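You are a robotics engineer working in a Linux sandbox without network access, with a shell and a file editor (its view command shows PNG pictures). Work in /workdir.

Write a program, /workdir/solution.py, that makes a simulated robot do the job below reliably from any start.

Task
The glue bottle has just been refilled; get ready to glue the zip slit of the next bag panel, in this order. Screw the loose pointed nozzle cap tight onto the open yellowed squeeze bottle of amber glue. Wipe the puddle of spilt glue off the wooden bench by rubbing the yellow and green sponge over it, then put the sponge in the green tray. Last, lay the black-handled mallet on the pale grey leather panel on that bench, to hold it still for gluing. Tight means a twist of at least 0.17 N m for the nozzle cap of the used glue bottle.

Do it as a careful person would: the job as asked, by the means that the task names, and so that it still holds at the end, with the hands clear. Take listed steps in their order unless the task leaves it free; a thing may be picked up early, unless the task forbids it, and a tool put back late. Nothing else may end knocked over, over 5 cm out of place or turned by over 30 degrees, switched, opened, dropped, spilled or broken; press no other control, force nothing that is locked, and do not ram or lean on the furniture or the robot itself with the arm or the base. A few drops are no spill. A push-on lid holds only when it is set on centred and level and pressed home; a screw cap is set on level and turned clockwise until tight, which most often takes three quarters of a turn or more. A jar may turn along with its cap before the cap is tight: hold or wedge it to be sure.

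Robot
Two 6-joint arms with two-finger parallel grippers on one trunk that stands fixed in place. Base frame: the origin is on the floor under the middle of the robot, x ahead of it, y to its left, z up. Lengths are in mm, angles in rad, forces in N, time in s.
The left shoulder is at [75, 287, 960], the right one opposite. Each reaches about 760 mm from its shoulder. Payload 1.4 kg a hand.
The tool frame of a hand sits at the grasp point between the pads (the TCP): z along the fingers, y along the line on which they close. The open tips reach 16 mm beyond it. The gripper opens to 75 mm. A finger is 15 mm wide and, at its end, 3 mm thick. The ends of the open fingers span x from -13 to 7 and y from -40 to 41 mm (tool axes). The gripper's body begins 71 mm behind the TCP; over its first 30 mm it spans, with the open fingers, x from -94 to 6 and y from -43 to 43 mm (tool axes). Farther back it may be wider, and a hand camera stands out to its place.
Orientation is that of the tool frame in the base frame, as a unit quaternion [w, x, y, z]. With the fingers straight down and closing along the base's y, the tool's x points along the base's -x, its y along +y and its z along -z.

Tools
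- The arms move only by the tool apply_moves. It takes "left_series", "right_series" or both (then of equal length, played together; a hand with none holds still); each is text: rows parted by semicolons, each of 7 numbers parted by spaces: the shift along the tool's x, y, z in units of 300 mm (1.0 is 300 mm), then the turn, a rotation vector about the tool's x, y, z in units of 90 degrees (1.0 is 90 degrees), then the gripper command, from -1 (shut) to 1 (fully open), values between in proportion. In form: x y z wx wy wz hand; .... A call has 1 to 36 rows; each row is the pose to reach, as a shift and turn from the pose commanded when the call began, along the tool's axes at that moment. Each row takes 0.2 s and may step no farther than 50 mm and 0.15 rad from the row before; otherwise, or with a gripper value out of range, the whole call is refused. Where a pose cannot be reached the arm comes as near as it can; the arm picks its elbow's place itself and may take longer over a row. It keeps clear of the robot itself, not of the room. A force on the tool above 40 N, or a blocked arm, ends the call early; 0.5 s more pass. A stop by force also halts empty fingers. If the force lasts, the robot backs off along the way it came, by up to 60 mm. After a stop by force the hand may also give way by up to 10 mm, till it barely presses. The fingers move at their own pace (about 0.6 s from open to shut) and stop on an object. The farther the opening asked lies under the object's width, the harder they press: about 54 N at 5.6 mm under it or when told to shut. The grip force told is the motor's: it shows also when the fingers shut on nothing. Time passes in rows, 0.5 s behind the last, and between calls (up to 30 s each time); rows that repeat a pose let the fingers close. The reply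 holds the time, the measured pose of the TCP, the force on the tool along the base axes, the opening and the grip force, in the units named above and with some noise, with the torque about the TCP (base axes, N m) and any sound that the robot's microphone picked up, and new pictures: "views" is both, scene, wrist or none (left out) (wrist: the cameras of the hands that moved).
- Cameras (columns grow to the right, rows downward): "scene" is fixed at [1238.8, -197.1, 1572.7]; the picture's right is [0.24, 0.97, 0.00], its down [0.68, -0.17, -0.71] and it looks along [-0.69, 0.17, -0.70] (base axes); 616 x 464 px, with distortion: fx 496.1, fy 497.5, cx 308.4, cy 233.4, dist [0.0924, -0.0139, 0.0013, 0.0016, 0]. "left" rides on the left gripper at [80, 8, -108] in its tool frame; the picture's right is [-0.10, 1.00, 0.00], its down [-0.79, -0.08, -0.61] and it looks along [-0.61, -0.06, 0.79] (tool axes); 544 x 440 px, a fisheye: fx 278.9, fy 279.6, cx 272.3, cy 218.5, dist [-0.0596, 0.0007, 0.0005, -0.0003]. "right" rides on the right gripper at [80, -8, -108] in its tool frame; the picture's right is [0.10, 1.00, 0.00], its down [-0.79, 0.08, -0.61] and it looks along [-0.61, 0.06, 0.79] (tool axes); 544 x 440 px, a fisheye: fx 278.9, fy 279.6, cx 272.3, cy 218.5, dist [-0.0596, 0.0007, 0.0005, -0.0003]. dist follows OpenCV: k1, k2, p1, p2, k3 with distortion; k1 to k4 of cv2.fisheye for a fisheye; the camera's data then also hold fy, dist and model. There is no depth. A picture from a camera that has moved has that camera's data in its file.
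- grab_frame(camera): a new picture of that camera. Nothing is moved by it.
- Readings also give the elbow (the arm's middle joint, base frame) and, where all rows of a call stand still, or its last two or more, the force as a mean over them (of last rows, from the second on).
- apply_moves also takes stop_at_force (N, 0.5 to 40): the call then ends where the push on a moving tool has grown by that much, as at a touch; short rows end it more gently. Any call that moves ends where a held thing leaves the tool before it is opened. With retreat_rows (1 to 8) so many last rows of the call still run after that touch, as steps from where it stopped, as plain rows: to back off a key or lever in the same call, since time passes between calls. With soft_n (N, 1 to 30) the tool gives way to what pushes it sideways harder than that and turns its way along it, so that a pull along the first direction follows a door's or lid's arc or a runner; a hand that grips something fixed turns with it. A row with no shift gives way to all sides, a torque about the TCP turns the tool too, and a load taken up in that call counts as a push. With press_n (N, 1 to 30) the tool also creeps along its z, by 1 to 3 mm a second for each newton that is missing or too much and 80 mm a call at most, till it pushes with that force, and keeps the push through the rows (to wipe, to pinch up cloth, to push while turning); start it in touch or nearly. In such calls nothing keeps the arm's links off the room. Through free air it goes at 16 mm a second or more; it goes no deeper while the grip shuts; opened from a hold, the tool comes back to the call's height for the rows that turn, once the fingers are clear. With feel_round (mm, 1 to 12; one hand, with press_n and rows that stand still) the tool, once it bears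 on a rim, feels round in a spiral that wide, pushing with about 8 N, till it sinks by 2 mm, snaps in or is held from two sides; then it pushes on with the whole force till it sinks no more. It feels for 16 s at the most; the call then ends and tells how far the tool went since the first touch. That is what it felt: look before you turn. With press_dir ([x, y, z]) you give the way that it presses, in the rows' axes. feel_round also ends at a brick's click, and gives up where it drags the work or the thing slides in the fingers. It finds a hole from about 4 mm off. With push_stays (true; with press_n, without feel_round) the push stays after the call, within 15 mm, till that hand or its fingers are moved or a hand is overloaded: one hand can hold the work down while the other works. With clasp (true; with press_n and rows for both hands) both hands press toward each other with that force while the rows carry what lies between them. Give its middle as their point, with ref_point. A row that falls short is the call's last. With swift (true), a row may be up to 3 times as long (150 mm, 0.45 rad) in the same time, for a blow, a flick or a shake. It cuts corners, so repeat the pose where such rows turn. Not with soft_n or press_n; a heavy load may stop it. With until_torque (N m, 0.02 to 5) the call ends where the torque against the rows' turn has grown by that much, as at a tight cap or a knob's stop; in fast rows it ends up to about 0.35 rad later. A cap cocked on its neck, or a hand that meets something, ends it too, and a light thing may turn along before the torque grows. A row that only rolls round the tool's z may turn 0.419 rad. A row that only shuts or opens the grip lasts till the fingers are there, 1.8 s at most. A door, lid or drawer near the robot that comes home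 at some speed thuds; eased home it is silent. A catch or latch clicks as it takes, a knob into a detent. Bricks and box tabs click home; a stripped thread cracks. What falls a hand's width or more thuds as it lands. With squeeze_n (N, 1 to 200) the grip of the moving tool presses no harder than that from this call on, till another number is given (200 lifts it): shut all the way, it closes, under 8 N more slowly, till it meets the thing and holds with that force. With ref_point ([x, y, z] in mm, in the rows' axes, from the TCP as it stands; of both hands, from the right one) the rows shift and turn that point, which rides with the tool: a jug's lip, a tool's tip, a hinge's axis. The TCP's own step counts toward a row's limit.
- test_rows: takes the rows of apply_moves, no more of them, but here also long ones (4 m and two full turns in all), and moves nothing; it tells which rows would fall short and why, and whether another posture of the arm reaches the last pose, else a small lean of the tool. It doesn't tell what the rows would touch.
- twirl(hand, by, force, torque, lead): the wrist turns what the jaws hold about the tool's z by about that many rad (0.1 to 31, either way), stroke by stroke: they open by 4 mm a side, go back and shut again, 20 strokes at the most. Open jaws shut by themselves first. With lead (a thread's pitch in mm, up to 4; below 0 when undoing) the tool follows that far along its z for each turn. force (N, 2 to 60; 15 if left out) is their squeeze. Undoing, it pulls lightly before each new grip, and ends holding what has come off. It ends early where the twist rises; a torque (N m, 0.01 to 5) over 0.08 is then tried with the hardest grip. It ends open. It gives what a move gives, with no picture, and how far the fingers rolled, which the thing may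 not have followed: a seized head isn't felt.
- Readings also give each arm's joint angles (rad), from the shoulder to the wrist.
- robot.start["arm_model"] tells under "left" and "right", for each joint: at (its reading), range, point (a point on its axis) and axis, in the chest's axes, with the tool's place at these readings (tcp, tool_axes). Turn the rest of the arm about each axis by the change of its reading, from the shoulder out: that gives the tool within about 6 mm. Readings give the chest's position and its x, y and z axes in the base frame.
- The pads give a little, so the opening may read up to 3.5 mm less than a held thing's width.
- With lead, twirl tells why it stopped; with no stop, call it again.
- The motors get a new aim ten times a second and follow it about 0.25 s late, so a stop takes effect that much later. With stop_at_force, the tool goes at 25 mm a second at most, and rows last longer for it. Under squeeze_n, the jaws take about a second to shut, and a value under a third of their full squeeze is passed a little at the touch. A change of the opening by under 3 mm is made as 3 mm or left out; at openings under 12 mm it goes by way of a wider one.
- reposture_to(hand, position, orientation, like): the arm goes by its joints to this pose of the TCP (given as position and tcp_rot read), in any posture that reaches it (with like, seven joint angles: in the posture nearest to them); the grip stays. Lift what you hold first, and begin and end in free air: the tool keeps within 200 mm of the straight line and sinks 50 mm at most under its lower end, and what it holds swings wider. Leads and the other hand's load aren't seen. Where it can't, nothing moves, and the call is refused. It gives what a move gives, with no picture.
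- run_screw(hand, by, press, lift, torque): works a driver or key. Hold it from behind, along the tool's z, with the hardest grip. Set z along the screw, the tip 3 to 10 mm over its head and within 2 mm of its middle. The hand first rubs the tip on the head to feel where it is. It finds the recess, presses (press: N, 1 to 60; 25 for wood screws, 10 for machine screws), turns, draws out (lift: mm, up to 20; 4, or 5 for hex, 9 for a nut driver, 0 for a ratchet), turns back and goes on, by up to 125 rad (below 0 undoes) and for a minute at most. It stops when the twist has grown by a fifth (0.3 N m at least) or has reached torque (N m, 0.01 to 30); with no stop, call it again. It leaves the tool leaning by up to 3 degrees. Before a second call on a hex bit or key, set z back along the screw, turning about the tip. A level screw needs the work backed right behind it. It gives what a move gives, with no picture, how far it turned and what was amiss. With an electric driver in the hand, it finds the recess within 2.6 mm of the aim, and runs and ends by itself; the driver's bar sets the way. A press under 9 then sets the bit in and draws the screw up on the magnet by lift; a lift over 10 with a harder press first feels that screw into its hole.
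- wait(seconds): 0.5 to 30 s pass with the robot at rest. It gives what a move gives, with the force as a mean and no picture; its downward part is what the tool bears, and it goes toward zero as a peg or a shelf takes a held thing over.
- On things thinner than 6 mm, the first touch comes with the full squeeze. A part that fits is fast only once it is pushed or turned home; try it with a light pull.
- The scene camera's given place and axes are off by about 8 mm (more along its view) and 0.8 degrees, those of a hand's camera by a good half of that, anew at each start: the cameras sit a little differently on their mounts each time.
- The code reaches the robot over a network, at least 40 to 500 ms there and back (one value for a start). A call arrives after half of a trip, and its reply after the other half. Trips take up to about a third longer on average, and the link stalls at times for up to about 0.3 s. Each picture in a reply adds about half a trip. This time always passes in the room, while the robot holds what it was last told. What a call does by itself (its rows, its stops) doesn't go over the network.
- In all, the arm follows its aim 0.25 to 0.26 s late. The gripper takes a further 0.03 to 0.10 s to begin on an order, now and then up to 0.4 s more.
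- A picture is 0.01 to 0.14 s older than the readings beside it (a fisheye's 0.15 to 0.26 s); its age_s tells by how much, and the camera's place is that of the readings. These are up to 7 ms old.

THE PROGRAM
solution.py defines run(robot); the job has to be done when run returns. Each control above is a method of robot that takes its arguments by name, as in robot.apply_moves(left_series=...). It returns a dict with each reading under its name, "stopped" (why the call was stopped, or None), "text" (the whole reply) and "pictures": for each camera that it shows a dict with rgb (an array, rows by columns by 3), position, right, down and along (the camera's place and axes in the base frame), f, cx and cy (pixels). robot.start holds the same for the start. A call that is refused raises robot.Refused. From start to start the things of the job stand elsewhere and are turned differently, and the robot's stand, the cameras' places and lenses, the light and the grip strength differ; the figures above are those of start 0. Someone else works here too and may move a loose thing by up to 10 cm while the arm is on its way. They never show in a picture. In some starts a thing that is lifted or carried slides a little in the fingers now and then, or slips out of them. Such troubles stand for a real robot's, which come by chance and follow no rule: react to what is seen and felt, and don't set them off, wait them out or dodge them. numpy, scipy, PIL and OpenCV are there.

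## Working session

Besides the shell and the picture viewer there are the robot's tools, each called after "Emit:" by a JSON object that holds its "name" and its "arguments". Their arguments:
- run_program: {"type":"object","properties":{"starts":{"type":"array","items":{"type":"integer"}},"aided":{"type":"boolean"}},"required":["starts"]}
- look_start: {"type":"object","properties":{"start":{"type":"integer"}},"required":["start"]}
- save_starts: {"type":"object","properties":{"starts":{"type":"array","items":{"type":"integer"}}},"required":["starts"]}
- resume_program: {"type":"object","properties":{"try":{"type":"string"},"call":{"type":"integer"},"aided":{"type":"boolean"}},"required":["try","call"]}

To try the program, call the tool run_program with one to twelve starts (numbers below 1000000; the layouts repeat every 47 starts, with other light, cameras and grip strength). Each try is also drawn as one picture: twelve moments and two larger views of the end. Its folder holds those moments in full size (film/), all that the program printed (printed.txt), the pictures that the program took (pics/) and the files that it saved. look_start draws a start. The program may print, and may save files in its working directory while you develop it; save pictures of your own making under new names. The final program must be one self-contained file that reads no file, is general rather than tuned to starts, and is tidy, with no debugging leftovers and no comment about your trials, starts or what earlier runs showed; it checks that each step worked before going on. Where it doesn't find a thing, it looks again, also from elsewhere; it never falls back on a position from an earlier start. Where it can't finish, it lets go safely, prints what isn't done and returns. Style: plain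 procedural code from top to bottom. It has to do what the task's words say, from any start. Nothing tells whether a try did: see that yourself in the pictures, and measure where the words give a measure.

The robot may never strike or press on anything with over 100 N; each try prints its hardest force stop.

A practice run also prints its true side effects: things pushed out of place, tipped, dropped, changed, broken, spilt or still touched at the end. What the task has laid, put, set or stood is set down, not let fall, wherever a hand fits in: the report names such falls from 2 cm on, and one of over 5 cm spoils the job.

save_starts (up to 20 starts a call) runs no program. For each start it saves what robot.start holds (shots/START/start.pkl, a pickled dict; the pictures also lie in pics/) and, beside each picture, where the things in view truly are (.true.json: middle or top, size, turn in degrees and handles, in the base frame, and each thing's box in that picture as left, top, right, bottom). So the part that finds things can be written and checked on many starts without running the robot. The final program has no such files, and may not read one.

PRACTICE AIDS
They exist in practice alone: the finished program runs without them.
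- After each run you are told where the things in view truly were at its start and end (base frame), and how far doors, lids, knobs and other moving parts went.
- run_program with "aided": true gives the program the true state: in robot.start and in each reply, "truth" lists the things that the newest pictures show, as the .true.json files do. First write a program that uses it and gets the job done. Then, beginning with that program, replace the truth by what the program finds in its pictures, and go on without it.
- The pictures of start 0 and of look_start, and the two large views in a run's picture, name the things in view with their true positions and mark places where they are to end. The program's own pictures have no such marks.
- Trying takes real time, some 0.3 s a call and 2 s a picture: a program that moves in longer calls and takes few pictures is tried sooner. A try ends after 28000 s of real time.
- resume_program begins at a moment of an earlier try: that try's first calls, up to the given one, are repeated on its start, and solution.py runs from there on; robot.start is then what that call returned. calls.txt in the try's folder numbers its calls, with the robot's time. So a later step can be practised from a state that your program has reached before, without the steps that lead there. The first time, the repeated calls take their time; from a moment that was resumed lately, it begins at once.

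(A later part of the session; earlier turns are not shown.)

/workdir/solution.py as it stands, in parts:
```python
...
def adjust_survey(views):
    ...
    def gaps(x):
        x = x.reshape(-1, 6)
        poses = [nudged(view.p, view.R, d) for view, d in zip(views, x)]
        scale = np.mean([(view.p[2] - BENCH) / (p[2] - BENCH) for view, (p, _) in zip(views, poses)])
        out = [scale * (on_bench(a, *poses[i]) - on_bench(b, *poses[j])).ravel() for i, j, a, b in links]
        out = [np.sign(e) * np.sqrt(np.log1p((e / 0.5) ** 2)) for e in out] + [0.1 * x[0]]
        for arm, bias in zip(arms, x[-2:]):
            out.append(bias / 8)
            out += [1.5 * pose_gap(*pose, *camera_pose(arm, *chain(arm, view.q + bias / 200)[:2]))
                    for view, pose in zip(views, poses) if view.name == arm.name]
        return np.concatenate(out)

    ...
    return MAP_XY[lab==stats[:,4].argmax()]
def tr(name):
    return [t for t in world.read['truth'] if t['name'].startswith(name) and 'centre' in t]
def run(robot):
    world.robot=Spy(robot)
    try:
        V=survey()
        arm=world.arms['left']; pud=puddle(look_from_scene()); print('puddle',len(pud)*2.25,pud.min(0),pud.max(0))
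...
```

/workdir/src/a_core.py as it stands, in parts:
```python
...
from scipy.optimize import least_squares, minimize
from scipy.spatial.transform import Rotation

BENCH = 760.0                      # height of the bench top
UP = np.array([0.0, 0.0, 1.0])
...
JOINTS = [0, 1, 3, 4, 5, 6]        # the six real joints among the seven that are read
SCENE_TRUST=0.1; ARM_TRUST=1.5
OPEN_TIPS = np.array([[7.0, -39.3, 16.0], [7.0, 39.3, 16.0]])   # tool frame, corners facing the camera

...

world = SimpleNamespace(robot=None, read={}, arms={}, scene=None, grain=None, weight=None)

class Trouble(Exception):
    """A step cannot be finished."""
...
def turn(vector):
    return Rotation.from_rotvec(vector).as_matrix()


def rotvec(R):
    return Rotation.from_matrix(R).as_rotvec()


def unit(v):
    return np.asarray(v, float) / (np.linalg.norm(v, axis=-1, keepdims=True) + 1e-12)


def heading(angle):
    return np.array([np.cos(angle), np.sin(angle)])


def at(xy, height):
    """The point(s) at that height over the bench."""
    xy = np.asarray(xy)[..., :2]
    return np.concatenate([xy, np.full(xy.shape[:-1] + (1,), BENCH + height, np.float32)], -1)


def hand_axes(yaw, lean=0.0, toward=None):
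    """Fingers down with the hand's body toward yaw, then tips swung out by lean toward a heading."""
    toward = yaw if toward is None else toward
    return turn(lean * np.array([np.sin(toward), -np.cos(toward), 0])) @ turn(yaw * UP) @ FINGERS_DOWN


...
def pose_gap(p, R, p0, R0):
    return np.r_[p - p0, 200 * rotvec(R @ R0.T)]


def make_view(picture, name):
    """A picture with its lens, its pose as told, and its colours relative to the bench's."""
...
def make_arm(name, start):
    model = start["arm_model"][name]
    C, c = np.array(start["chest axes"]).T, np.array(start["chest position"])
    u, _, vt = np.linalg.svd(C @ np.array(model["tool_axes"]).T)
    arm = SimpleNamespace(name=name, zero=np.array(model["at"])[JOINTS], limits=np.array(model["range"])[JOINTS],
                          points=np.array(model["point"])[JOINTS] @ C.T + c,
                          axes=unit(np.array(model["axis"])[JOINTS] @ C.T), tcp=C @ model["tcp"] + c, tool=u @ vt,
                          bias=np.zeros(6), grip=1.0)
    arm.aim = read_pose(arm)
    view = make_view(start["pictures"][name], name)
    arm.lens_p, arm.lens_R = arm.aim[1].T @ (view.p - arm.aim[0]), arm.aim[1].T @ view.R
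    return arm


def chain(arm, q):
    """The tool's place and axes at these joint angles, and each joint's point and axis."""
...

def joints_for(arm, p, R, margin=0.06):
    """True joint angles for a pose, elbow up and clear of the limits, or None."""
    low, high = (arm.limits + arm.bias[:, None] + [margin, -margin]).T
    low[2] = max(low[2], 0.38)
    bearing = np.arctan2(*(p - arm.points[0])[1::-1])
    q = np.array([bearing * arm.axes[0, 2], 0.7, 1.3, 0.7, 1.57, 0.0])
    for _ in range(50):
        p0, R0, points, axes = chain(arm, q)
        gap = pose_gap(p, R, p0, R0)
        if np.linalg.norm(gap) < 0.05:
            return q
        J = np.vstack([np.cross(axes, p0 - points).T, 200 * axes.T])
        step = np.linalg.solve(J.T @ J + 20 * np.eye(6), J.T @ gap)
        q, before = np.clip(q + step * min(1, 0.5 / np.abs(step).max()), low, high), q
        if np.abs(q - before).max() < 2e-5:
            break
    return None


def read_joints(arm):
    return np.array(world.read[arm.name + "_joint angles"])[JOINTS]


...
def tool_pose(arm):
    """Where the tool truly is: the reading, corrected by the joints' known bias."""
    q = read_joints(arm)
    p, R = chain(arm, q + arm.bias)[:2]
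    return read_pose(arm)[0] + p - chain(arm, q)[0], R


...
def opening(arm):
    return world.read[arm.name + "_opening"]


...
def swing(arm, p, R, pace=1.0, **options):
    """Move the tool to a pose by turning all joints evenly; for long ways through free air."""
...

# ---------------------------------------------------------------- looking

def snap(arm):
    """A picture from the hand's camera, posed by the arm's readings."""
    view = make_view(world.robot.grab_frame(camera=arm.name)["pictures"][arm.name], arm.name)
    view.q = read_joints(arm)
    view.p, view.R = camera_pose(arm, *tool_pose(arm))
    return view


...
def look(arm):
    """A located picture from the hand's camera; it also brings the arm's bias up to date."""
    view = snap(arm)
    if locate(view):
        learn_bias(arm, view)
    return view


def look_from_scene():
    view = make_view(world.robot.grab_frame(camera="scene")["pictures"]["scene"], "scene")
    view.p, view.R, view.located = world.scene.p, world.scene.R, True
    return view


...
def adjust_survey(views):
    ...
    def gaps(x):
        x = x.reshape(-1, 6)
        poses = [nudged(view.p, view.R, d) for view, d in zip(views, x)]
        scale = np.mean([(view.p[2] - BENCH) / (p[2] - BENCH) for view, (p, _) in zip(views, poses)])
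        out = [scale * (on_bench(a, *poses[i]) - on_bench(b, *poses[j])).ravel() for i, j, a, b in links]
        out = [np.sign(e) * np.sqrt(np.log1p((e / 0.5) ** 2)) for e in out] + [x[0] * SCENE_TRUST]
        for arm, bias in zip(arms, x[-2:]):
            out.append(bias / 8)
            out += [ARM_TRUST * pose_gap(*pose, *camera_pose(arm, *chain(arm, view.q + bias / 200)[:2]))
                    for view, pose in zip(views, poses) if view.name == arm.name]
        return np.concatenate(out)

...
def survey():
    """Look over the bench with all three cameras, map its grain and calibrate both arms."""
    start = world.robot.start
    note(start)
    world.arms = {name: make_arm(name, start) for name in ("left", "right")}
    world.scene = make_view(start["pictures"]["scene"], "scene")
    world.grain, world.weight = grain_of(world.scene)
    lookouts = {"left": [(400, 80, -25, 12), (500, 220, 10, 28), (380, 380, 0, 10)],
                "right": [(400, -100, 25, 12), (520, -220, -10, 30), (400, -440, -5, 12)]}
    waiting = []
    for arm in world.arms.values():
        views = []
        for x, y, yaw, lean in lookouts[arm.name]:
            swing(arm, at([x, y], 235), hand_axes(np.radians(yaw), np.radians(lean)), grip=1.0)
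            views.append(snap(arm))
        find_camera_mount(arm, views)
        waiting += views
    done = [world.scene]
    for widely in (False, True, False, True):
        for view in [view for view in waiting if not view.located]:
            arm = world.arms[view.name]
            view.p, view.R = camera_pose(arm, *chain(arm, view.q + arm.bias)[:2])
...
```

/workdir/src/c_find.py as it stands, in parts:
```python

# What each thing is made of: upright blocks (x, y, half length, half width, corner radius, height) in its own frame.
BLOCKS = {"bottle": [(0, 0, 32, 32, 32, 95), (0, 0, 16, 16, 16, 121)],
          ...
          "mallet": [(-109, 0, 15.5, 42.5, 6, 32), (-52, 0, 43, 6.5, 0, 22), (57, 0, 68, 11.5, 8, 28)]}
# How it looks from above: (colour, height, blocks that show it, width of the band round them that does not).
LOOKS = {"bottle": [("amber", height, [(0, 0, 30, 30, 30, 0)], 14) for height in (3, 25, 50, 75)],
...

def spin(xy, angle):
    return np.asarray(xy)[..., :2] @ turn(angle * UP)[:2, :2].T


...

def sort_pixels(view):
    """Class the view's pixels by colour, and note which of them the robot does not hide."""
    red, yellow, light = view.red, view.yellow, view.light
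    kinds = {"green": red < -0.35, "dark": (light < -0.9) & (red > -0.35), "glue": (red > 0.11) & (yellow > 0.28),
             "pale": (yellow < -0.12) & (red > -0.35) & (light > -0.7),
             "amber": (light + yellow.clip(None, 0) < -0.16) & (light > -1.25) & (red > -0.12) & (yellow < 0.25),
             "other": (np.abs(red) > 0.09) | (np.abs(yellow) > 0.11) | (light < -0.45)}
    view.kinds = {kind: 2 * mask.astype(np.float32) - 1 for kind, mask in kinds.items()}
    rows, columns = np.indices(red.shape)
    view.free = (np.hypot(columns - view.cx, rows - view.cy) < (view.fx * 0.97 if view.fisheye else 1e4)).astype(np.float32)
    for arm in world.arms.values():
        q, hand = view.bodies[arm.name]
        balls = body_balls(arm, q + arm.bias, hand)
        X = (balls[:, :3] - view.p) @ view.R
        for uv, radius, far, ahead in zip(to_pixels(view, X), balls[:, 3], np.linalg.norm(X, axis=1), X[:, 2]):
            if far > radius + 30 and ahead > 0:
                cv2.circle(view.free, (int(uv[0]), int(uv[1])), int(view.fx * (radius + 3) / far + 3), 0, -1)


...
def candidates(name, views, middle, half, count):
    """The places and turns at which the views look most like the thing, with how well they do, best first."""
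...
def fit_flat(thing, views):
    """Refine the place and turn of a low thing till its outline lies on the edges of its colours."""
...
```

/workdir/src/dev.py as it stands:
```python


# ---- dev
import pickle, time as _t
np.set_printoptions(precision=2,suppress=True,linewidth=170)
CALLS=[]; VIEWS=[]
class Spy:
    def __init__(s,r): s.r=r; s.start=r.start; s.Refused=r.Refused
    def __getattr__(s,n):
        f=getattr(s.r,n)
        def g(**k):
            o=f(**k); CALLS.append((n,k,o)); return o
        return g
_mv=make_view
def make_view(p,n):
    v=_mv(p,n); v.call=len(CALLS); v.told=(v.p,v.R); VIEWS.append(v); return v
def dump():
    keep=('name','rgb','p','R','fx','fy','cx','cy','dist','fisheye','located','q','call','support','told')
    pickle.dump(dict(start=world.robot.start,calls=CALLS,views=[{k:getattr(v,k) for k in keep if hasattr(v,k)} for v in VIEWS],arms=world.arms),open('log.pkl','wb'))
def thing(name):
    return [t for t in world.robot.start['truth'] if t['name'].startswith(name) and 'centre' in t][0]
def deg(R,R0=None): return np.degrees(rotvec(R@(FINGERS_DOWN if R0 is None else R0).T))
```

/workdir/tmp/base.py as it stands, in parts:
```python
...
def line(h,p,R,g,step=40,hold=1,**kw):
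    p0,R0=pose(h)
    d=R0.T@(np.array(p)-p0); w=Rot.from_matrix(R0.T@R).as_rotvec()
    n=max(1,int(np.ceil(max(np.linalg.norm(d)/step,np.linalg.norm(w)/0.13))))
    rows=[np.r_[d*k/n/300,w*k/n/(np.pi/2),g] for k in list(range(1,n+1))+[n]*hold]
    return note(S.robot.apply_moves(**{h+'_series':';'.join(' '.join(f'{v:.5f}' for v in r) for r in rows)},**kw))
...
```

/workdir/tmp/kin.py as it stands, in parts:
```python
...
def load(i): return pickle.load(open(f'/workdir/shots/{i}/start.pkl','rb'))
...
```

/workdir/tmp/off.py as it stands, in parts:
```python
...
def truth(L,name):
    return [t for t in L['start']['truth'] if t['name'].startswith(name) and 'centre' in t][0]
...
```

```bash
cd /workdir; python - <<'E'
s=open('src/a_core.py').read()
s=s.replace("SCENE_TRUST=0.1; ARM_TRUST=1.5\n","").replace("[x[0] * SCENE_TRUST]","[0.1 * x[0]]").replace("[ARM_TRUST * pose_gap(*pose","[1.5 * pose_gap(*pose")
open('src/a_core.py','w').write(s)
E
grep -n "" src/a_core.py | sed -n '1,30p;255,345p' | grep -n "def \|# ---" ; python - <<'E'
import sys; sys.path.insert(0,'/workdir/tmp'); import kin, numpy as np
def tr(i,n):
    for c in ('scene','left','right'):
        for t in kin.truth(i,c):
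            if t['name'].startswith(n) and 'centre' in t: return t
for n in ('used','nozz','spon','tray','top pan','two'):
    print(n,[i for i in range(47) if tr(i,n) is None])
print(sorted((int(np.hypot(*(np.array(tr(i,'used')['centre'][:2])-[60,-300]))),i) for i in range(47) if tr(i,'used')))
E
```

```text
33:257:def read_pose(arm):
38:262:def tool_pose(arm):
45:269:def camera_pose(arm, p, R):
49:273:def opening(arm):
53:277:# ---------------------------------------------------------------- moving
55:279:def note(reply):
60:284:def play(arm, poses, grip=None, **options):
75:299:def between(start, end, step):
82:306:def need_joints(arm, p, R):
89:313:def glide(arm, points, R=None, step=30, **options):
98:322:def swing(arm, p, R, pace=1.0, **options):
111:335:def settle(arm, p, R, within=0.8):
used []
nozz []
spon []
tray [4, 5, 7, 8, 10, 13, 14, 17, 18, 30, 33, 34, 35, 38, 40]
top pan []
two []
[(319, 24), (326, 44), (334, 39), (336, 13), (337, 7), (338, 42), (339, 1), (339, 15), (345, 8), (346, 12), (348, 3), (358, 35), (361, 36), (375, 41), (376, 45), (379, 38), (387, 18), (390, 4), (392, 33), (393, 31), (401, 25), (402, 21), (406, 17), (411, 26), (411, 43), (416, 19), (420, 16), (432, 30), (434, 5), (438, 9), (440, 11), (448, 20), (453, 34), (455, 23), (457, 32), (459, 40), (463, 6), (465, 29), (470, 14), (471, 37), (476, 22), (483, 46), (487, 2), (492, 28), (494, 10), (515, 0), (523, 27)]
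```

```bash
cd /workdir; mkdir -p old; cp -r src old/src1; python - <<'E'
s=open('src/a_core.py').read()
i=s.index("\n\n# ---------------------------------------------------------------- moving"); j=s.index("\n\n# ---------------------------------------------------------------- looking")
open('src/a_core.py','w').write(s[:i]); open('src/d_look.py','w').write(s[j:])
see=open('src/b_see.py').read(); find=open('src/c_find.py').read()
open('src/e_find.py','w').write(see+find)
E
rm src/b_see.py src/c_find.py
python - <<'E'
import re
s=open('/workdir/src/a_core.py').read()
s=s.replace('''world = SimpleNamespace(robot=None, read={}, arms={}, scene=None, grain=None, weight=None)''','''world = SimpleNamespace(robot=None, read={}, arms={}, scene=None, grain=None, weight=None, things={})''')
s=s.replace('''def at(xy, height):''','''def direction(v):
    return np.arctan2(v[1], v[0])


def wrapped(angle, period=2 * np.pi):
    return (angle + period / 2) % period - period / 2


def spin(xy, angle):
    return np.asarray(xy)[..., :2] @ np.array([[np.cos(angle), np.sin(angle)], [-np.sin(angle), np.cos(angle)]])


def at(xy, height):''')
s=s.replace('''                          bias=np.zeros(6), grip=1.0)''','''                          bias=np.zeros(6), grip=1.0, load=None)''')
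s=s.replace('''    bearing = np.arctan2(*(p - arm.points[0])[1::-1])
    q = np.array([bearing * arm.axes[0, 2], 0.7, 1.3, 0.7, 1.57, 0.0])''','''    q = np.array([bearing(arm, p) * arm.axes[0, 2], 0.7, 1.3, 0.7, 1.57, 0.0])''')
s=s.replace('''def joints_for(''','''def bearing(arm, p):
    return direction(p[:2] - arm.points[0, :2])


def joints_for(''')
open('/workdir/src/a_core.py','w').write(s)
s=open('/workdir/src/e_find.py').read()
i=s.index("# What each thing is made of"); j=s.index("# How it looks from above")
s=s[:i]+s[j:]
i=s.index("def spin("); j=s.index("def sort_pixels")
s=s[:i]+s[j:]
open('/workdir/src/e_find.py','w').write(s)
E
cat > src/b_body.py <<'E'


# ---------------------------------------------------------------- the robot's body and what stands in its way

# Each thing as upright blocks in its own frame: x, y, half length, half width, corner radius, height.
BLOCKS = {"bottle": [(0, 0, 32, 32, 32, 90), (0, 0, 24, 24, 24, 98), (0, 0, 16, 16, 16, 121)],
          "cap": [(0, 0, 16, 16, 16, 15), (0, 0, 5, 5, 5, 67)],
          "sponge": [(0, 0, 46, 31, 8, 32)],
          "tray": [(0, 0, 91, 91, 8, 25)],
          "panel": [(0, 0, 107, 72, 14, 5)],
          "mallet": [(-109, 0, 15.5, 42.5, 6, 32), (-52, 0, 43, 6.5, 0, 22), (57, 0, 68, 11.5, 8, 28)]}


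def outside(xy, blocks):
    """Distance of points from each block's footprint, below 0 inside it."""
    blocks = np.asarray(blocks, float)
    d = np.abs(xy[..., None, :] - blocks[:, :2]) - blocks[:, 2:4] + blocks[:, 4:5]
    return np.linalg.norm(np.maximum(d, 0), axis=-1) + np.minimum(d.max(-1), 0) - blocks[:, 4]


def hand_balls(arm, width, grasp=None):
    """Balls (x, y, z, radius; tool frame) round the hand at this opening and round what it holds in this grasp.

    A fifth number is 1 for the parts that are meant to touch things: the fingers and the load.
    """
    balls = [(x, y, -80, 21, 0) for x in (-77, -55, -33, -11) for y in (-26, 0, 26)]
    balls += [(-44, 0, -105, 32, 0), (-44, 0, -135, 34, 0), (*arm.lens_p + [2, 0, -6], 17, 0)]
    balls += [(x, arm.lens_p[1], -114, 8, 0) for x in (5, 20, 35, 50, 65)]
    for side in (-1, 1):
        balls += [(x, side * (width / 2 + 10), -51, 11, 0) for x in range(-82, 0, 16)]
        for z in (14, 9, 2, -7, -19, -33):
            r, back = 1.5 + (16 - z) * 0.147, 13 + (16 - z) * 0.55
            balls += [(x, side * (width / 2 + r), z, r, 1) for x in np.linspace(r - back, 8 - r, 4)]
    for x, y, length, across, _, height in BLOCKS[grasp.name] if grasp else []:
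        r = min(length, across, height / 2)
        spots = (np.linspace(r - half, half - r, int(1.4 * half / r)) for half in (length, across))
        balls += [(*([x + u, y + v, height - r] - grasp.p) @ grasp.R, r, 1) for u, v in itertools.product(*spots)]
    return np.array(balls, float)


def own_balls(arm):
    return hand_balls(arm, opening(arm), arm.load)


def body_balls(arm, q, hand):
    """The hand's balls and more round the arm, in the base frame, at these true joint angles."""
    p, R, points, axes = chain(arm, q)
    wrist = points[5] - 35 * R[:, 2]
    elbow = points[2] + 35 * np.cross(unit(points[3] - points[2]), axes[2])
    links = [np.linspace([*wrist, 36, 0], [*wrist + 1.7 * (points[4] - wrist), 39, 0], 3),
             np.linspace([*wrist, 36, 0], [*points[3], 40, 0], 3)[1:],
             np.linspace([*points[3], 40, 0], [*elbow, 48, 0], 7)[1:],
             np.linspace([*points[2], 50, 0], [*points[1], 44, 0], 6)[1:]]
    return np.vstack([np.c_[hand[:, :3] @ R.T + p, hand[:, 3:]]] + links)


def other_balls(arm):
    other = world.arms["left" if arm.name == "right" else "right"]
    return body_balls(other, read_joints(other) + other.bias, own_balls(other))


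def gap_between(a, b):
    return (cdist(a[:, :3], b[:, :3]) - a[:, 3:4] - b[:, 3]).min()


def clearance(balls, touching=()):
    """Least gap between balls and the bench or the things; fingers and load may meet the ones named."""
    rigid = balls[balls[:, 4] == 0]
    part = rigid if "bench" in touching else balls
    gaps = [(part[:, 2] - part[:, 3]).min() - BENCH]
    for thing in world.things.values():
        part = rigid if thing.name in touching else balls
        beside = outside(spin(part[:, :2] - thing.xy, -thing.yaw), thing.blocks)
        above = part[:, 2:3] - BENCH - np.array(thing.blocks)[:, 5]
        gaps.append((np.hypot(beside.clip(0), above.clip(0)) + np.maximum(beside, above).clip(None, 0) - part[:, 3:4]).min())
    return min(gaps)


def room(arm, poses, hand, touching=()):
    """Least clearance of the arm over these poses; far below 0 if one of them is out of reach."""
    least = np.inf
    for p, R in poses:
        q = joints_for(arm, p, R)
        if q is None:
            return -1000.0
        least = min(least, clearance(body_balls(arm, q, hand), touching))
    return least
E
sed -i 's/^from scipy.spatial.transform import Rotation/from scipy.spatial.distance import cdist\nfrom scipy.spatial.transform import Rotation/' src/a_core.py
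sed -i 's/\[a-c\]_\*/[a-g]_*/' tmp/off.py
cat > tmp/lay.py <<'E'
exec(open('/workdir/tmp/off.py').read())
import time
sys.path.insert(0,'/workdir/tmp'); import kin
def tr(i,n):
    for k in (i,i+47):
        if k>59: break
        for c in ('scene','left','right'):
            for t in kin.truth(k,c):
                if t['name'].startswith(n) and 'centre' in t: return t
def axis(t):
    c=np.array(t['corners'])[:,:2]; return direction(max([c[1]-c[0],c[2]-c[1]],key=np.linalg.norm))
def mk(n,xy,yaw): return SimpleNamespace(name=n,xy=np.array(xy[:2],float),yaw=yaw,blocks=list(BLOCKS[n]))
def layout(i):
    st=kin.load(i); world.read.update(st); world.arms={n:make_arm(n,st) for n in ('left','right')}
    T={}
    T['bottle']=mk('bottle',tr(i,'used')['centre'],np.radians(tr(i,'used')['yaw'])); T['cap']=mk('cap',tr(i,'nozz')['centre'],0)
    T['sponge']=mk('sponge',tr(i,'spon')['centre'],axis(tr(i,'spon'))); T['panel']=mk('panel',tr(i,'top pan')['centre'],np.radians(71))
    t=tr(i,'tray'); T['tray']=mk('tray',t['centre'],np.radians(t['yaw'])) if t else mk('tray',[560,400],0)
    T['mallet']=mk('mallet',tr(i,'two')['centre'],np.radians(tr(i,'two')['yaw']-90))
    world.things=T; return T
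E
cat > tmp/t28.py <<'E'
exec(open('/workdir/tmp/lay.py').read())
T=layout(3); l,r=world.arms['left'],world.arms['right']; b=T['bottle'].xy; del T['cap']
t=time.time()
for i in range(50): joints_for(r,at(b,124),hand_axes(-0.5))
print('ik',(time.time()-t)/50); t=time.time()
for i in range(50): joints_for(r,at([900,0],124),hand_axes(-0.5))
print('ik fail',(time.time()-t)/50); t=time.time()
h=hand_balls(r,40); q=joints_for(r,at(b,124),hand_axes(-0.5))
for i in range(50): clearance(body_balls(r,q,h))
print('clear',(time.time()-t)/50)
for lean in (70,74,78,82):
  for hd in (-55,):
    hd=np.radians(hd); L=body_balls(l,joints_for(l,at(b-16*heading(hd),83),hand_axes(hd,np.radians(lean))),hand_balls(l,60))
    out=[]
    for d in (-50,-40,-30,-20,0,20,30,40,50):
        R=hand_axes(hd+np.radians(d)); q=joints_for(r,at(b,105)-R@[-2,0,19],R)
        out.append(round(gap_between(L,body_balls(r,q,h))) if q is not None else None)
    print(lean,round(clearance(L,('bottle',))),out)
E
python tmp/t28.py
```

```text
ik 0.0007652902603149414
ik fail 0.00765418529510498
clear 0.000458683967590332
70 29 [3, 2, 3, 1, -4, 6, 3, 2, 3]
74 19 [6, 7, 9, 11, 6, 11, 9, 7, 6]
78 10 [10, 10, 11, 12, 11, 12, 11, 10, 10]
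82 1 [10, 10, 11, 12, 11, 12, 12, 10, 10]
```

```bash
cd /workdir; python - <<'E'
s=open('/workdir/src/a_core.py').read()
old=s[s.index("    for _ in range(50):\n        p0, R0"):s.index("def read_joints")]
new='''    before = np.inf
    for k in range(40):
        p0, R0, points, axes = chain(arm, q)
        gap = pose_gap(p, R, p0, R0)
        size = np.linalg.norm(gap)
        if size < 0.05:
            return q
        if k > 6 and size > 0.97 * before:
            break
        J = np.vstack([np.cross(axes, p0 - points).T, 200 * axes.T])
        step = np.linalg.solve(J.T @ J + 20 * np.eye(6), J.T @ gap)
        q, before = np.clip(q + step * min(1, 0.5 / np.abs(step).max()), low, high), size
    return None


'''
s=s.replace(old,new); open('/workdir/src/a_core.py','w').write(s)
E
cat > src/f_plan.py <<'E'


# ---------------------------------------------------------------- choosing grasps

def make_grasp(name, spot, R, width, floor, cost=0.0):
    """A tool pose in a thing's own frame: pads round the spot, opened to width, tips that far over the bench."""
    tips = np.array([(x, y, 16) for x in (-13, 7) for y in (-width / 2, width / 2)]) @ R.T
    along = (spot[2] - floor + tips[:, 2].min() + 3 * R[2, 0]) / R[2, 2]
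    return SimpleNamespace(name=name, p=spot - R @ [-3, 0, along], R=R, width=width, cost=cost)


def pose_for(grasp, xy, yaw, height=0.0):
    """The tool's pose when the grasped thing stands at xy and yaw, raised by height."""
    Z = turn(yaw * UP)
    return at(np.asarray(xy, float), height) + Z @ grasp.p, Z @ grasp.R


def tilted(yaw, lean, roll=0):
    """Hand axes from degrees: leaning along the hand's body, and rolled sideways about that line."""
    return turn(np.radians(roll) * np.r_[heading(np.radians(yaw)), 0]) @ hand_axes(np.radians(yaw), np.radians(lean))


def mallet_grasps():
    grasps = []
    for lean, side in itertools.product((10, 20, 28, 36, 43, 50), (-1, 1)):
        for s, roll in itertools.product((-55, -35, -72, -15), (0, -16, 16)):
            grasps.append(make_grasp("mallet", np.array([s, 0, 14.5]), tilted(90 + 90 * side, lean, roll), 40 - abs(roll) / 2, 3,
                                     lean / 30 + abs(s + 55) / 15 + abs(roll) / 8))
        for t in (0, 14, 26):
            grasps.append(make_grasp("mallet", np.array([-109, -side * t, 15.5]), tilted(90 * side, lean), 54, 3,
                                     2 + lean / 30 + t / 20))
    return grasps


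def pick_room(arm, grasp, thing):
    poses = [pose_for(grasp, thing.xy, thing.yaw, h) for h in (70, 35, 0)]
    return room(arm, poses, hand_balls(arm, grasp.width), (thing.name, "bench"))


def place_room(arm, grasp, xy, yaw, onto):
    poses = [pose_for(grasp, xy, yaw, h) for h in (70, 35, 4)]
    return room(arm, poses, hand_balls(arm, grasp.width, grasp), (grasp.name, "bench", onto))


def cheapest(options, extra_cost):
    """The option with the least sum of its own cost and a further one that takes time to work out, and that sum."""
    best, least = None, 50.0
    for option in sorted(options, key=lambda option: option.cost):
        if option.cost >= least:
            break
        cost = option.cost + extra_cost(option)
        if cost < least:
            best, least = option, cost
    return best, least


def tightness(gap):
    """What a small clearance costs."""
    return max(0.0, 22 - gap) / 5 if gap > 5 else np.inf


def rests_on_panel():
    """Places for the mallet with head and handle both on the panel, rather on the near side of its slit."""
    panel = world.things["panel"]
    near = heading(wrapped(panel.yaw + np.pi / 2, np.pi) + np.pi)
    return [SimpleNamespace(xy=panel.xy + 22 * heading(yaw) + shift * near, yaw=yaw, cost=abs(skew) / 15 + abs(shift - 12) / 20)
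            for skew, shift, flip in itertools.product((0, -12, 12, -24, 24, -36, 36), (12, 0, 24), (0, np.pi))
            for yaw in [panel.yaw + flip + np.radians(skew)]]


def best_rest(arm, grasp):
    return cheapest(rests_on_panel(), lambda rest: tightness(place_room(arm, grasp, rest.xy, rest.yaw, "panel")))
E
cat > tmp/t29.py <<'E'
exec(open('/workdir/tmp/lay.py').read())
for i in range(47):
    T=layout(i); del T['cap']; T['bottle'].blocks.append((0,0,6,6,6,174)); T['sponge'].xy=T['tray'].xy; r=world.arms['right']; m=T['mallet']; t=time.time()
    def extra(g):
        c=tightness(pick_room(r,g,m)); 
        return c if c>50 else c+best_rest(r,g)[1]
    g,c=cheapest(mallet_grasps(),extra)
    if g is None:
        print(i,'NONE',sum(pick_room(r,g,m)>5 for g in mallet_grasps()),'%.1fs'%(time.time()-t)); continue
    rest,c2=best_rest(r,g); spot=g.p+g.R@[-3,0,10]
    print(i,'cost %.1f'%c,'spot',spot.round(0),'z',g.R[:,2].round(2),'pick %.0f'%pick_room(r,g,m),'place %.0f'%place_room(r,g,rest.xy,rest.yaw,'panel'),'yaw %.0f'%np.degrees(rest.yaw),'%.1fs'%(time.time()-t),flush=True)
E
python tmp/t29.py
```

```text
0 NONE 0 0.5s
1 cost 1.7 spot [-54.   0.  14.] z [ 0.59  0.   -0.81] pick 20 place 46 yaw 71 0.1s
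2 cost 7.4 spot [-60.   1.  18.] z [ 0.77 -0.18 -0.62] pick 5 place 20 yaw 71 0.3s
3 cost 2.5 spot [-54.   0.  14.] z [ 0.59  0.   -0.81] pick 20 place 50 yaw 59 0.2s
4 cost 3.4 spot [-109.   -1.   14.] z [ 0.   -0.68 -0.73] pick 23 place 32 yaw 71 0.8s
5 cost 3.2 spot [-109.   -1.   14.] z [ 0.   -0.59 -0.81] pick 26 place 43 yaw 71 0.1s
6 NONE 23 2.2s
7 cost 3.2 spot [-109.   -1.   14.] z [ 0.   -0.59 -0.81] pick 26 place 50 yaw 71 1.4s
8 cost 4.5 spot [-33.  -1.  18.] z [-0.59  0.22 -0.78] pick 22 place 45 yaw 251 2.7s
9 cost 10.9 spot [-109.  -25.   15.] z [ 0.    0.77 -0.64] pick 11 place 15 yaw 287 0.4s
10 cost 8.3 spot [-77.   1.  18.] z [ 0.77 -0.18 -0.62] pick 5 place 21 yaw 71 0.3s
11 cost 3.5 spot [-54.   0.  14.] z [ 0.59  0.   -0.81] pick 20 place 21 yaw 47 1.9s
12 cost 3.2 spot [-109.   -1.   14.] z [ 0.   -0.59 -0.81] pick 26 place 50 yaw 71 0.3s
13 cost 6.5 spot [-13.  -1.  18.] z [-0.59  0.22 -0.78] pick 23 place 45 yaw 251 1.1s
14 NONE 13 1.5s
15 cost 3.2 spot [-109.   -1.   14.] z [ 0.   -0.59 -0.81] pick 26 place 50 yaw 71 0.1s
16 cost 0.9 spot [-54.   0.  13.] z [ 0.47  0.   -0.88] pick 25 place 26 yaw 71 0.3s
17 cost 2.3 spot [-54.   0.  14.] z [ 0.59  0.   -0.81] pick 20 place 50 yaw 71 0.3s
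18 cost 3.2 spot [-109.   -1.   14.] z [ 0.   -0.59 -0.81] pick 26 place 50 yaw 71 0.8s
19 cost 0.9 spot [-54.   0.  13.] z [ 0.47  0.   -0.88] pick 25 place 32 yaw 71 0.1s
20 cost 2.5 spot [-54.   0.  14.] z [ 0.59  0.   -0.81] pick 20 place 50 yaw 59 0.2s
21 cost 4.2 spot [-55.   0.  14.] z [ 0.68  0.   -0.73] pick 15 place 33 yaw 59 0.6s
22 cost 7.1 spot [-13.  -1.  18.] z [-0.59  0.22 -0.78] pick 23 place 19 yaw 251 0.7s
23 cost 8.2 spot [-20.   1.  18.] z [ 0.77 -0.18 -0.62] pick 13 place 22 yaw 71 2.0s
24 cost 0.9 spot [-54.   0.  13.] z [ 0.47  0.   -0.88] pick 25 place 39 yaw 71 0.1s
25 cost 4.5 spot [-72.   0.  14.] z [ 0.68  0.   -0.73] pick 15 place 32 yaw 71 0.3s
26 cost 4.2 spot [-55.   0.  14.] z [ 0.68  0.   -0.73] pick 15 place 33 yaw 59 4.0s
27 cost 9.3 spot [-76.  -1.  18.] z [ 0.68  0.2  -0.7 ] pick 10 place 34 yaw 35 1.6s
28 cost 10.3 spot [-109.  -13.   15.] z [ 0.    0.77 -0.64] pick 11 place 15 yaw 287 3.4s
29 cost 6.5 spot [-72.   0.  15.] z [ 0.77  0.   -0.64] pick 10 place 16 yaw 71 0.4s
30 cost 1.7 spot [-54.   0.  14.] z [ 0.59  0.   -0.81] pick 20 place 23 yaw 71 0.4s
31 cost 6.5 spot [-13.  -1.  18.] z [-0.59  0.22 -0.78] pick 22 place 45 yaw 251 2.3s
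32 cost 4.2 spot [-55.   0.  14.] z [ 0.68  0.   -0.73] pick 15 place 33 yaw 59 0.7s
33 cost 6.5 spot [-13.  -1.  18.] z [-0.59  0.22 -0.78] pick 22 place 45 yaw 251 3.3s
34 cost 3.6 spot [-55.   0.  14.] z [ 0.68  0.   -0.73] pick 15 place 34 yaw 59 0.3s
35 cost 2.7 spot [-56.   0.  16.] z [ 0.34 -0.26 -0.9 ] pick 25 place 52 yaw 71 0.2s
36 cost 2.3 spot [-54.   0.  14.] z [ 0.59  0.   -0.81] pick 20 place 50 yaw 71 0.7s
37 cost 6.5 spot [-13.  -1.  18.] z [-0.59  0.22 -0.78] pick 23 place 35 yaw 251 5.9s
38 cost 6.5 spot [-13.  -1.  18.] z [-0.59  0.22 -0.78] pick 22 place 45 yaw 251 0.8s
39 cost 3.2 spot [-53.  -1.  18.] z [-0.59  0.22 -0.78] pick 23 place 45 yaw 251 0.9s
40 cost 8.8 spot [-35.   0.  15.] z [ 0.77  0.   -0.64] pick 11 place 15 yaw 47 1.7s
41 cost 3.2 spot [-53.  -1.  18.] z [-0.59  0.22 -0.78] pick 23 place 45 yaw 251 1.1s
42 cost 1.7 spot [-54.   0.  14.] z [ 0.59  0.   -0.81] pick 20 place 50 yaw 71 0.1s
43 cost 4.0 spot [-109.   -1.   14.] z [ 0.   -0.68 -0.73] pick 23 place 33 yaw 71 2.1s
44 cost 1.7 spot [-54.   0.  14.] z [ 0.59  0.   -0.81] pick 20 place 50 yaw 71 0.4s
45 cost 1.7 spot [-54.   0.  14.] z [ 0.59  0.   -0.81] pick 20 place 39 yaw 71 0.6s
46 cost 3.4 spot [-109.   -1.   14.] z [ 0.   -0.68 -0.73] pick 23 place 33 yaw 71 0.2s
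```

```bash
cd /workdir; cat > src/c_move.py <<'E'


# ---------------------------------------------------------------- moving

STIFFNESS = np.array([70, 70, 70, 20, 20, 20.0])      # of the joints, N m per rad
DRAG = np.array([2, 9, 6, 4, 2, 3]) / 1000            # rad by which friction makes each joint trail
WEIGHT = {"mallet": 3.5}                              # N, of the loads that make an arm sag


def note(reply):
    world.read.update({key: value for key, value in reply.items() if key != "pictures"})
    return reply


def play(arm, poses, **options):
    """Send poses (as the arm reads them) as rows, in as many calls as it takes."""
    for first in range(0, len(poses), 36):
        p0, R0 = arm.aim
        rows = [np.r_[R0.T @ (p - p0) / 300, rotvec(R0.T @ R) / (np.pi / 2), arm.grip]
                for p, R in poses[first:first + 36]]
        text = "; ".join(" ".join(f"{v:.5f}" for v in row) for row in rows)
        stopped = note(world.robot.apply_moves(**{arm.name + "_series": text}, **options))["stopped"]
        arm.aim = read_pose(arm) if stopped else poses[first:first + 36][-1]
        if stopped:
            raise Trouble(f"the {arm.name} arm stopped: {stopped}")


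def set_grip(arm, width, squeeze=200):
    """Open or shut the fingers to a width in mm (0 shuts them on whatever is there)."""
    arm.grip = 2 * width / 75 - 1
    play(arm, [arm.aim] * 4, squeeze_n=squeeze)


def between(start, end, step):
    """Poses along the straight line from one pose to another, without the first."""
    shift, twist = end[0] - start[0], rotvec(end[1] @ start[1].T)
    n = int(max(np.linalg.norm(shift) / step, np.linalg.norm(twist) / min(0.13, step / 150))) + 1
    return [(start[0] + shift * k / n, turn(twist * k / n) @ start[1]) for k in range(1, n + 1)]


def need_joints(arm, p, R):
    q = joints_for(arm, p, R, 0.02)
    if q is None:
        raise Trouble(f"the {arm.name} hand cannot reach {np.round(p)}")
    return q


def give(arm, q, force=(0, 0, 0)):
    """How far beyond q the soft joints have to be aimed to bear the load and to press with a force."""
    p, _, points, axes = chain(arm, q)
    load = WEIGHT.get(arm.load.name, 0) if arm.load else 0
    return np.cross(axes, p - points) @ (force + load * UP) / 1000 / STIFFNESS


def go(arm, aims, step):
    """Aim the joints at these true angles in turn, by straight lines in rows of at most step mm."""
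    poses = [arm.aim]
    for q in aims:
        poses += between(poses[-1], chain(arm, q - arm.bias)[:2], step)
    play(arm, poses[1:] + poses[-1:])


def steer(arm, p, R):
    """Step to a pose near by. What friction and load made the arm miss by last time is allowed for."""
    q, now = need_joints(arm, p, R), true_joints(arm)
    aimed = joints_for(arm, *arm.aim, -0.3)
    lag = (0 if aimed is None else aimed - read_joints(arm)) - give(arm, now)
    way = np.sign(q - now) * (np.abs(q - now) > 0.0008)
    lag = np.where((way == 0) | (way * lag > DRAG), lag, way * DRAG)
    go(arm, [q + lag + give(arm, q)], 15)


def drive(arm, poses, press=0.0, rub=0.0, step=20):
    """Follow poses while pressing down with so many newtons, and pushing along the way with rub."""
    qs, aims = [true_joints(arm)] + [need_joints(arm, *pose) for pose in poses], []
    for a, b in zip(qs, qs[1:]):
        along = (chain(arm, b)[0] - chain(arm, a)[0]) * [1, 1, 0]
        force = rub * along / max(3.0, np.linalg.norm(along)) - press * UP
        aims.append(b + give(arm, b, force) + DRAG * np.clip((b - a) / 0.002, -1, 1))
    go(arm, aims, step)


def joint_line(arm, a, b, step):
    """Joint angles from a to b, without a, so close that tool and load move about step mm from one to the next."""
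    n = int(np.abs(b - a) @ [600, 500, 400, 280, 230, 150] * 0.6 / step) + 1
    return np.linspace(a, b, n + 1)[1:]


def route(arm, start, goal, hand):
    """The lowest clear way between two postures, as the postures at its corners, and the least gap on it."""
    others = other_balls(arm)

    def gap(q):
        balls = body_balls(arm, q, hand)
        return min(clearance(balls), gap_between(balls, others))

    ends = [(gap(q), chain(arm, q)[0]) for q in (start, goal)]
    best = (-np.inf, None, -np.inf)
    for lift in (0, 0.07, 0.14, 0.22, 0.3, 0.4, 0.52, 0.65):
        corners = [q - [0, lift, 0, 0, 0, 0] for q in (start, goal) if lift] + [goal]
        path = np.vstack([joint_line(arm, a, b, 14) for a, b in zip([start] + corners, corners)])
        gaps = np.array([gap(q) for q in path])
        wanted = [min(32, *(g + 0.15 * np.linalg.norm(chain(arm, q)[0] - p) for g, p in ends)) - 4 for q in path]
        best = max(best, ((gaps - wanted).min(), corners, gaps.min()), key=lambda way: way[0])
        if best[0] >= 0:
            break
    return best[1:]


def travel(arm, p, R):
    """Go to a pose by a way that keeps clear of everything."""
    start = true_joints(arm)
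    corners, gap = route(arm, start, need_joints(arm, p, R), own_balls(arm))
    if gap < min(2.0, clearance(body_balls(arm, start, own_balls(arm))) - 3):
        raise Trouble(f"the {arm.name} hand finds no clear way to {np.round(p)}")
    aims = []
    for a, b in zip([start] + corners, corners):
        aims += [q + give(arm, q) for q in joint_line(arm, a, b, 22 if arm.load else 34)]
        aims += aims[-1:] * 2
    go(arm, aims, 48)
E
python - <<'E'
s=open('/workdir/src/a_core.py').read()
s=s.replace('''def read_pose(arm):''','''def true_joints(arm):
    return read_joints(arm) + arm.bias


def read_pose(arm):''')
open('/workdir/src/a_core.py','w').write(s)
s=open('/workdir/src/b_body.py').read()
s=s.replace("read_joints(other) + other.bias","true_joints(other)").replace("(*arm.lens_p + [2, 0, -6], 17, 0)]","(84, side * 8, -115, 17, 0)]").replace("(x, arm.lens_p[1], -114, 8, 0)","(x, side * 8, -114, 8, 0)")
s=s.replace('''    balls = [(x, y, -80, 21, 0)''','''    side = 1 if arm.name == "left" else -1
    balls = [(x, y, -80, 21, 0)''')
open('/workdir/src/b_body.py','w').write(s)
s=open('/workdir/src/d_look.py').read()
s=s.replace('''def snap(arm):
    """A picture from the hand's camera, posed by the arm's readings."""
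    view = make_view(world.robot.grab_frame(camera=arm.name)["pictures"][arm.name], arm.name)
''','''def view_of(reply, name):
    """The view from a reply's picture, with both arms' postures at that moment."""
    view = make_view(reply["pictures"][name], name)
    view.bodies = {arm.name: (read_joints(arm), own_balls(arm)) for arm in world.arms.values()}
    return view


def snap(arm):
    """A picture from the hand's camera, posed by the arm's readings."""
    view = view_of(world.robot.grab_frame(camera=arm.name), arm.name)
''')
s=s.replace('''make_view(world.robot.grab_frame(camera="scene")["pictures"]["scene"], "scene")''','''view_of(world.robot.grab_frame(camera="scene"), "scene")''')
s=s.replace('''make_view(start["pictures"]["scene"], "scene")''','''view_of(start, "scene")''')
s=s.replace('''swing(arm, at([x, y], 235), hand_axes(np.radians(yaw), np.radians(lean)), grip=1.0)''','''travel(arm, at([x, y], 235), hand_axes(np.radians(yaw), np.radians(lean)))''')
open('/workdir/src/d_look.py','w').write(s)
s=open('/workdir/src/f_plan.py').read()
s=s.replace('''    """The tool's pose when the grasped thing stands at xy and yaw, raised by height."""
    Z = turn(yaw * UP)
    return at(np.asarray(xy, float), height) + Z @ grasp.p, Z @ grasp.R
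''','''    """The tool's pose when the grasped thing stands at xy and yaw, raised by height."""
    Z = turn(yaw * UP)
    return at(np.asarray(xy, float), height) + Z @ grasp.p, Z @ grasp.R


def lifted(grasp, xy, yaw, height):
    """As pose_for, but a leaning hand also draws back as it rises, which keeps it within reach."""
    p, R = pose_for(grasp, xy, yaw, height)
    return p - max(0, height - 20) * R[:, 2] * [1, 1, 0] * (R[2, 2] > -0.95), R
''').replace("[pose_for(grasp, thing.xy, thing.yaw, h) for h in (70, 35, 0)]","[lifted(grasp, thing.xy, thing.yaw, h) for h in (20, 70, 45, 0)]").replace("[pose_for(grasp, xy, yaw, h) for h in (70, 35, 4)]","[lifted(grasp, xy, yaw, h) for h in (20, 70, 45, 4)]")
open('/workdir/src/f_plan.py','w').write(s)
s=open('/workdir/src/dev.py').read()
s=s.replace("'support','told')","'support','told','bodies')")
s+='''def tr(name):
    return [t for t in world.read['truth'] if t['name'].startswith(name) and 'centre' in t]
def st(arm,tag='',name=None):
    p,R=tool_pose(arm); r=world.read; n=arm.name
    print(len(CALLS),tag,(p-[0,0,760]).round(1),'z',R[:,2].round(2),'op',r[n+'_opening'],'F',r[n+'_wrist_force'],'T',r[n+'_torque'],*[(t['centre'],t.get('yaw'),t.get('tilt')) for t in (tr(name) if name else [])])
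'''
open('/workdir/src/dev.py','w').write(s)
E
cat > src/exp.py <<'E'
def run(robot):
    world.robot=Spy(robot)
    try:
        V=survey(); arm=world.arms['right']
        for n in BLOCKS:
            c=candidates(n,V,np.array([600,-50]),np.array([300,580]),1)[0]; c.blocks=list(BLOCKS[n]); world.things[n]=c
        m=world.things['mallet']
        G=[make_grasp('mallet',np.array([s,0,14.5]),tilted(0,l),44,3) for s,l in ((-55,36),(-15,43),(-75,36),(30,50))]
        G+=[make_grasp('mallet',np.array([-109,t,15.5]),tilted(-90,36),54,3) for t in (0,26)]
        for g in G:
            if pick_room(arm,g,m)<3: print('skip',pick_room(arm,g,m)); continue
            set_grip(arm,g.width); travel(arm,*lifted(g,m.xy,m.yaw,70)); v=look(arm); V=[v,look_from_scene()]
            c=candidates('mallet',V,m.xy,100,1)[0]; fit_flat(c,V); print('mallet',v.located,c.xy,np.degrees(c.yaw),c.score); m.xy,m.yaw=c.xy,c.yaw
            for h in (45,20,10,3,0,0): steer(arm,*lifted(g,m.xy,m.yaw,h))
            st(arm,'down','two'); print(pose_gap(*lifted(g,m.xy,m.yaw,0),*tool_pose(arm)))
            set_grip(arm,0); st(arm,'shut','two'); arm.load=g
            drive(arm,[lifted(g,m.xy,m.yaw,h) for h in (10,20,45,70)]); note(robot.wait(seconds=1)); st(arm,'up','two'); print(pose_gap(*lifted(g,m.xy,m.yaw,70),*tool_pose(arm))); look(arm)
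            note(robot.wait(seconds=3)); st(arm,'up','two')
            for h in (45,20,10,3): steer(arm,*lifted(g,m.xy,m.yaw,h)); st(arm,'lower','two')
            arm.load=None; drive(arm,[lifted(g,m.xy,m.yaw,0)],1); st(arm,'set','two')
            set_grip(arm,g.width); st(arm,'open','two'); drive(arm,[lifted(g,m.xy,m.yaw,h) for h in (10,20,45,70)]); st(arm,'away','two')
    finally: dump()
E
cat > build.sh <<'E'
cd /workdir; if [ "$1" = exp ]; then cat src/[a-f]_*.py $(ls src/g_*.py 2>/dev/null) src/dev.py src/exp.py > solution.py; elif [ "$1" = dev ]; then cat src/[a-g]_*.py src/dev.py src/devrun.py > solution.py; else cat src/[a-g]_*.py > solution.py; fi; python -m py_compile solution.py
E
sh build.sh exp
```

```text
(no output)
```

Emit:
{"name": "run_program", "arguments": {"starts": [3], "aided": true}}

```text
start 3: the program crashed; ended at 157 s after 90 calls; force stops 0; side effects: sponge was laid on the spill, not wiped over it; picture: runs/019_start3/film.png
truly, at the start (base frame, mm): used glue bottle middle [403.0, -237.0, 819.0], turned 91.0 degrees; sponge middle [451.0, 107.0, 776.0]; tray for finished tags top [515.0, 328.0, 763.0], turned 165.0 degrees; two-faced mallet middle [691.0, -289.0, 772.0], turned 128.0 degrees; top panel of the left pile middle [650.0, -36.0, 763.0], its own corners [[611.0, 78.0, 764.0], [549.0, -103.0, 762.0], [674.0, -146.0, 763.0], [736.0, 36.0, 762.0]], 100% lying open; nozzle cap of the used glue bottle middle [440.0, -360.0, 793.0], turned -90.0 degrees; tray for finished tags middle [515.0, 328.0, 772.0], turned 165.0 degrees
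truly, at the end (base frame, mm): used glue bottle middle [403.0, -237.0, 819.0], turned 91.0 degrees; sponge middle [451.0, 107.0, 776.0]; tray for finished tags top [515.0, 328.0, 763.0], turned 165.0 degrees; two-faced mallet middle [709.0, -304.0, 772.0], turned 122.0 degrees; top panel of the left pile middle [650.0, -36.0, 763.0], its own corners [[611.0, 78.0, 764.0], [549.0, -103.0, 762.0], [674.0, -146.0, 763.0], [736.0, 36.0, 762.0]], 100% lying open; nozzle cap of the used glue bottle middle [440.0, -360.0, 793.0], turned -90.0 degrees; tray for finished tags middle [515.0, 328.0, 772.0], turned 165.0 degrees; blunt bone folder middle [770.0, -629.0, 763.0], turned -78.0 degrees; pencil middle [730.0, 360.0, 764.0], turned -80.0 degrees; crepe rubber block middle [690.0, -770.0, 769.0], turned -70.0 degrees; glue brush middle [485.0, -776.0, 765.0], turned -87.0 degrees
3.24  1.43]
65 up [ 605.9 -349.1   86.4] z [ 0.47  0.33 -0.82] op 13.4 F [6.2, -0.6, -4.0] T [-0.04, 0.01, -0.09] ([662.0, -313.0, 839.0], 125.0, 2)
66 lower [ 617.6 -338.5   67.1] z [ 0.48  0.34 -0.81] op 13.4 F [-6.3, 1.7, -3.1] T [-0.05, 0.03, 0.02] ([674.0, -305.0, 821.0], 125.0, 1)
67 lower [ 632.3 -331.    41. ] z [ 0.49  0.33 -0.81] op 13.4 F [-7.3, 0.6, -2.0] T [0.02, 0.04, 0.07] ([689.0, -298.0, 796.0], 124.0, 1)
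68 lower [ 630.6 -329.1   28.5] z [ 0.47  0.34 -0.81] op 13.4 F [-2.7, 0.1, -2.0] T [0.01, 0.1, 0.02] ([687.0, -296.0, 783.0], 125.0, 2)
69 lower [ 631.2 -331.3   21.1] z [ 0.48  0.33 -0.81] op 13.4 F [-1.1, -0.2, -2.6] T [-0.02, 0.09, 0.0] ([688.0, -296.0, 776.0], 125.0, 1)
70 set [ 629.9 -330.1   17.4] z [ 0.48  0.33 -0.81] op 13.4 F [2.3, -1.1, 2.9] T [-0.16, 0.03, 0.0] ([687.0, -296.0, 772.0], 125.0, 2)
71 open [ 630.7 -330.9   17.3] z [ 0.48  0.33 -0.81] op 44.5 F [-3.8, 0.4, 0.9] T [-0.03, 0.03, 0.04] ([687.0, -296.0, 772.0], 125.0, 2)
72 away [ 606.5 -347.7   86.8] z [ 0.48  0.33 -0.81] op 44.5 F [6.0, -1.4, -1.0] T [-0.04, 0.0, -0.06] ([687.0, -296.0, 772.0], 125.0, 2)
skip -19.799986899543413
mallet True [ 692.03 -292.17] 36.48589881002224 0.5294852
82 down [ 601.3 -350.5   35.3] z [ 0.36 -0.48 -0.8 ] op 53.8 F [-8.5, 3.1, 21.5] T [0.48, -0.26, 0.25] ([688.0, -297.0, 772.0], 124.0, 2)
[ -1.1   -0.85 -15.26   1.65   1.82  -1.22]
83 shut [ 614.8 -353.6   35.7] z [ 0.41 -0.49 -0.77] op 27.7 F [-5.7, 4.6, 17.9] T [0.06, 0.13, 0.05] ([709.0, -304.0, 772.0], 122.0, 2)
Traceback (most recent call last):
  File "solution.py", line 935, in run
    drive(arm,[lifted(g,m.xy,m.yaw,h) for h in (10,20,45,70)]); note(robot.wait(seconds=1)); st(arm,'up','two'); print(pose_gap(*lifted(g,m.xy,m.yaw,70),*tool_pose(arm))); look(arm)
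    ~~~~~^^^^^^^^^^^^^^^^^^^^^^^^^^^^^^^^^^^^^^^^^^^^^^^^^^^^^
  File "solution.py", line 464, in drive
    go(arm, aims, step)
    ~~^^^^^^^^^^^^^^^^^
  File "solution.py", line 444, in go
    play(arm, poses[1:] + poses[-1:])
    ~~~~^^^^^^^^^^^^^^^^^^^^^^^^^^^^^
  File "solution.py", line 409, in play
    raise Trouble(f"the {arm.name} arm stopped: {stopped}")
<run_path>.Trouble: the right arm stopped: stopped in row 5 (right hand): the held thing left the tool; the commanded pose is now the measured one
```

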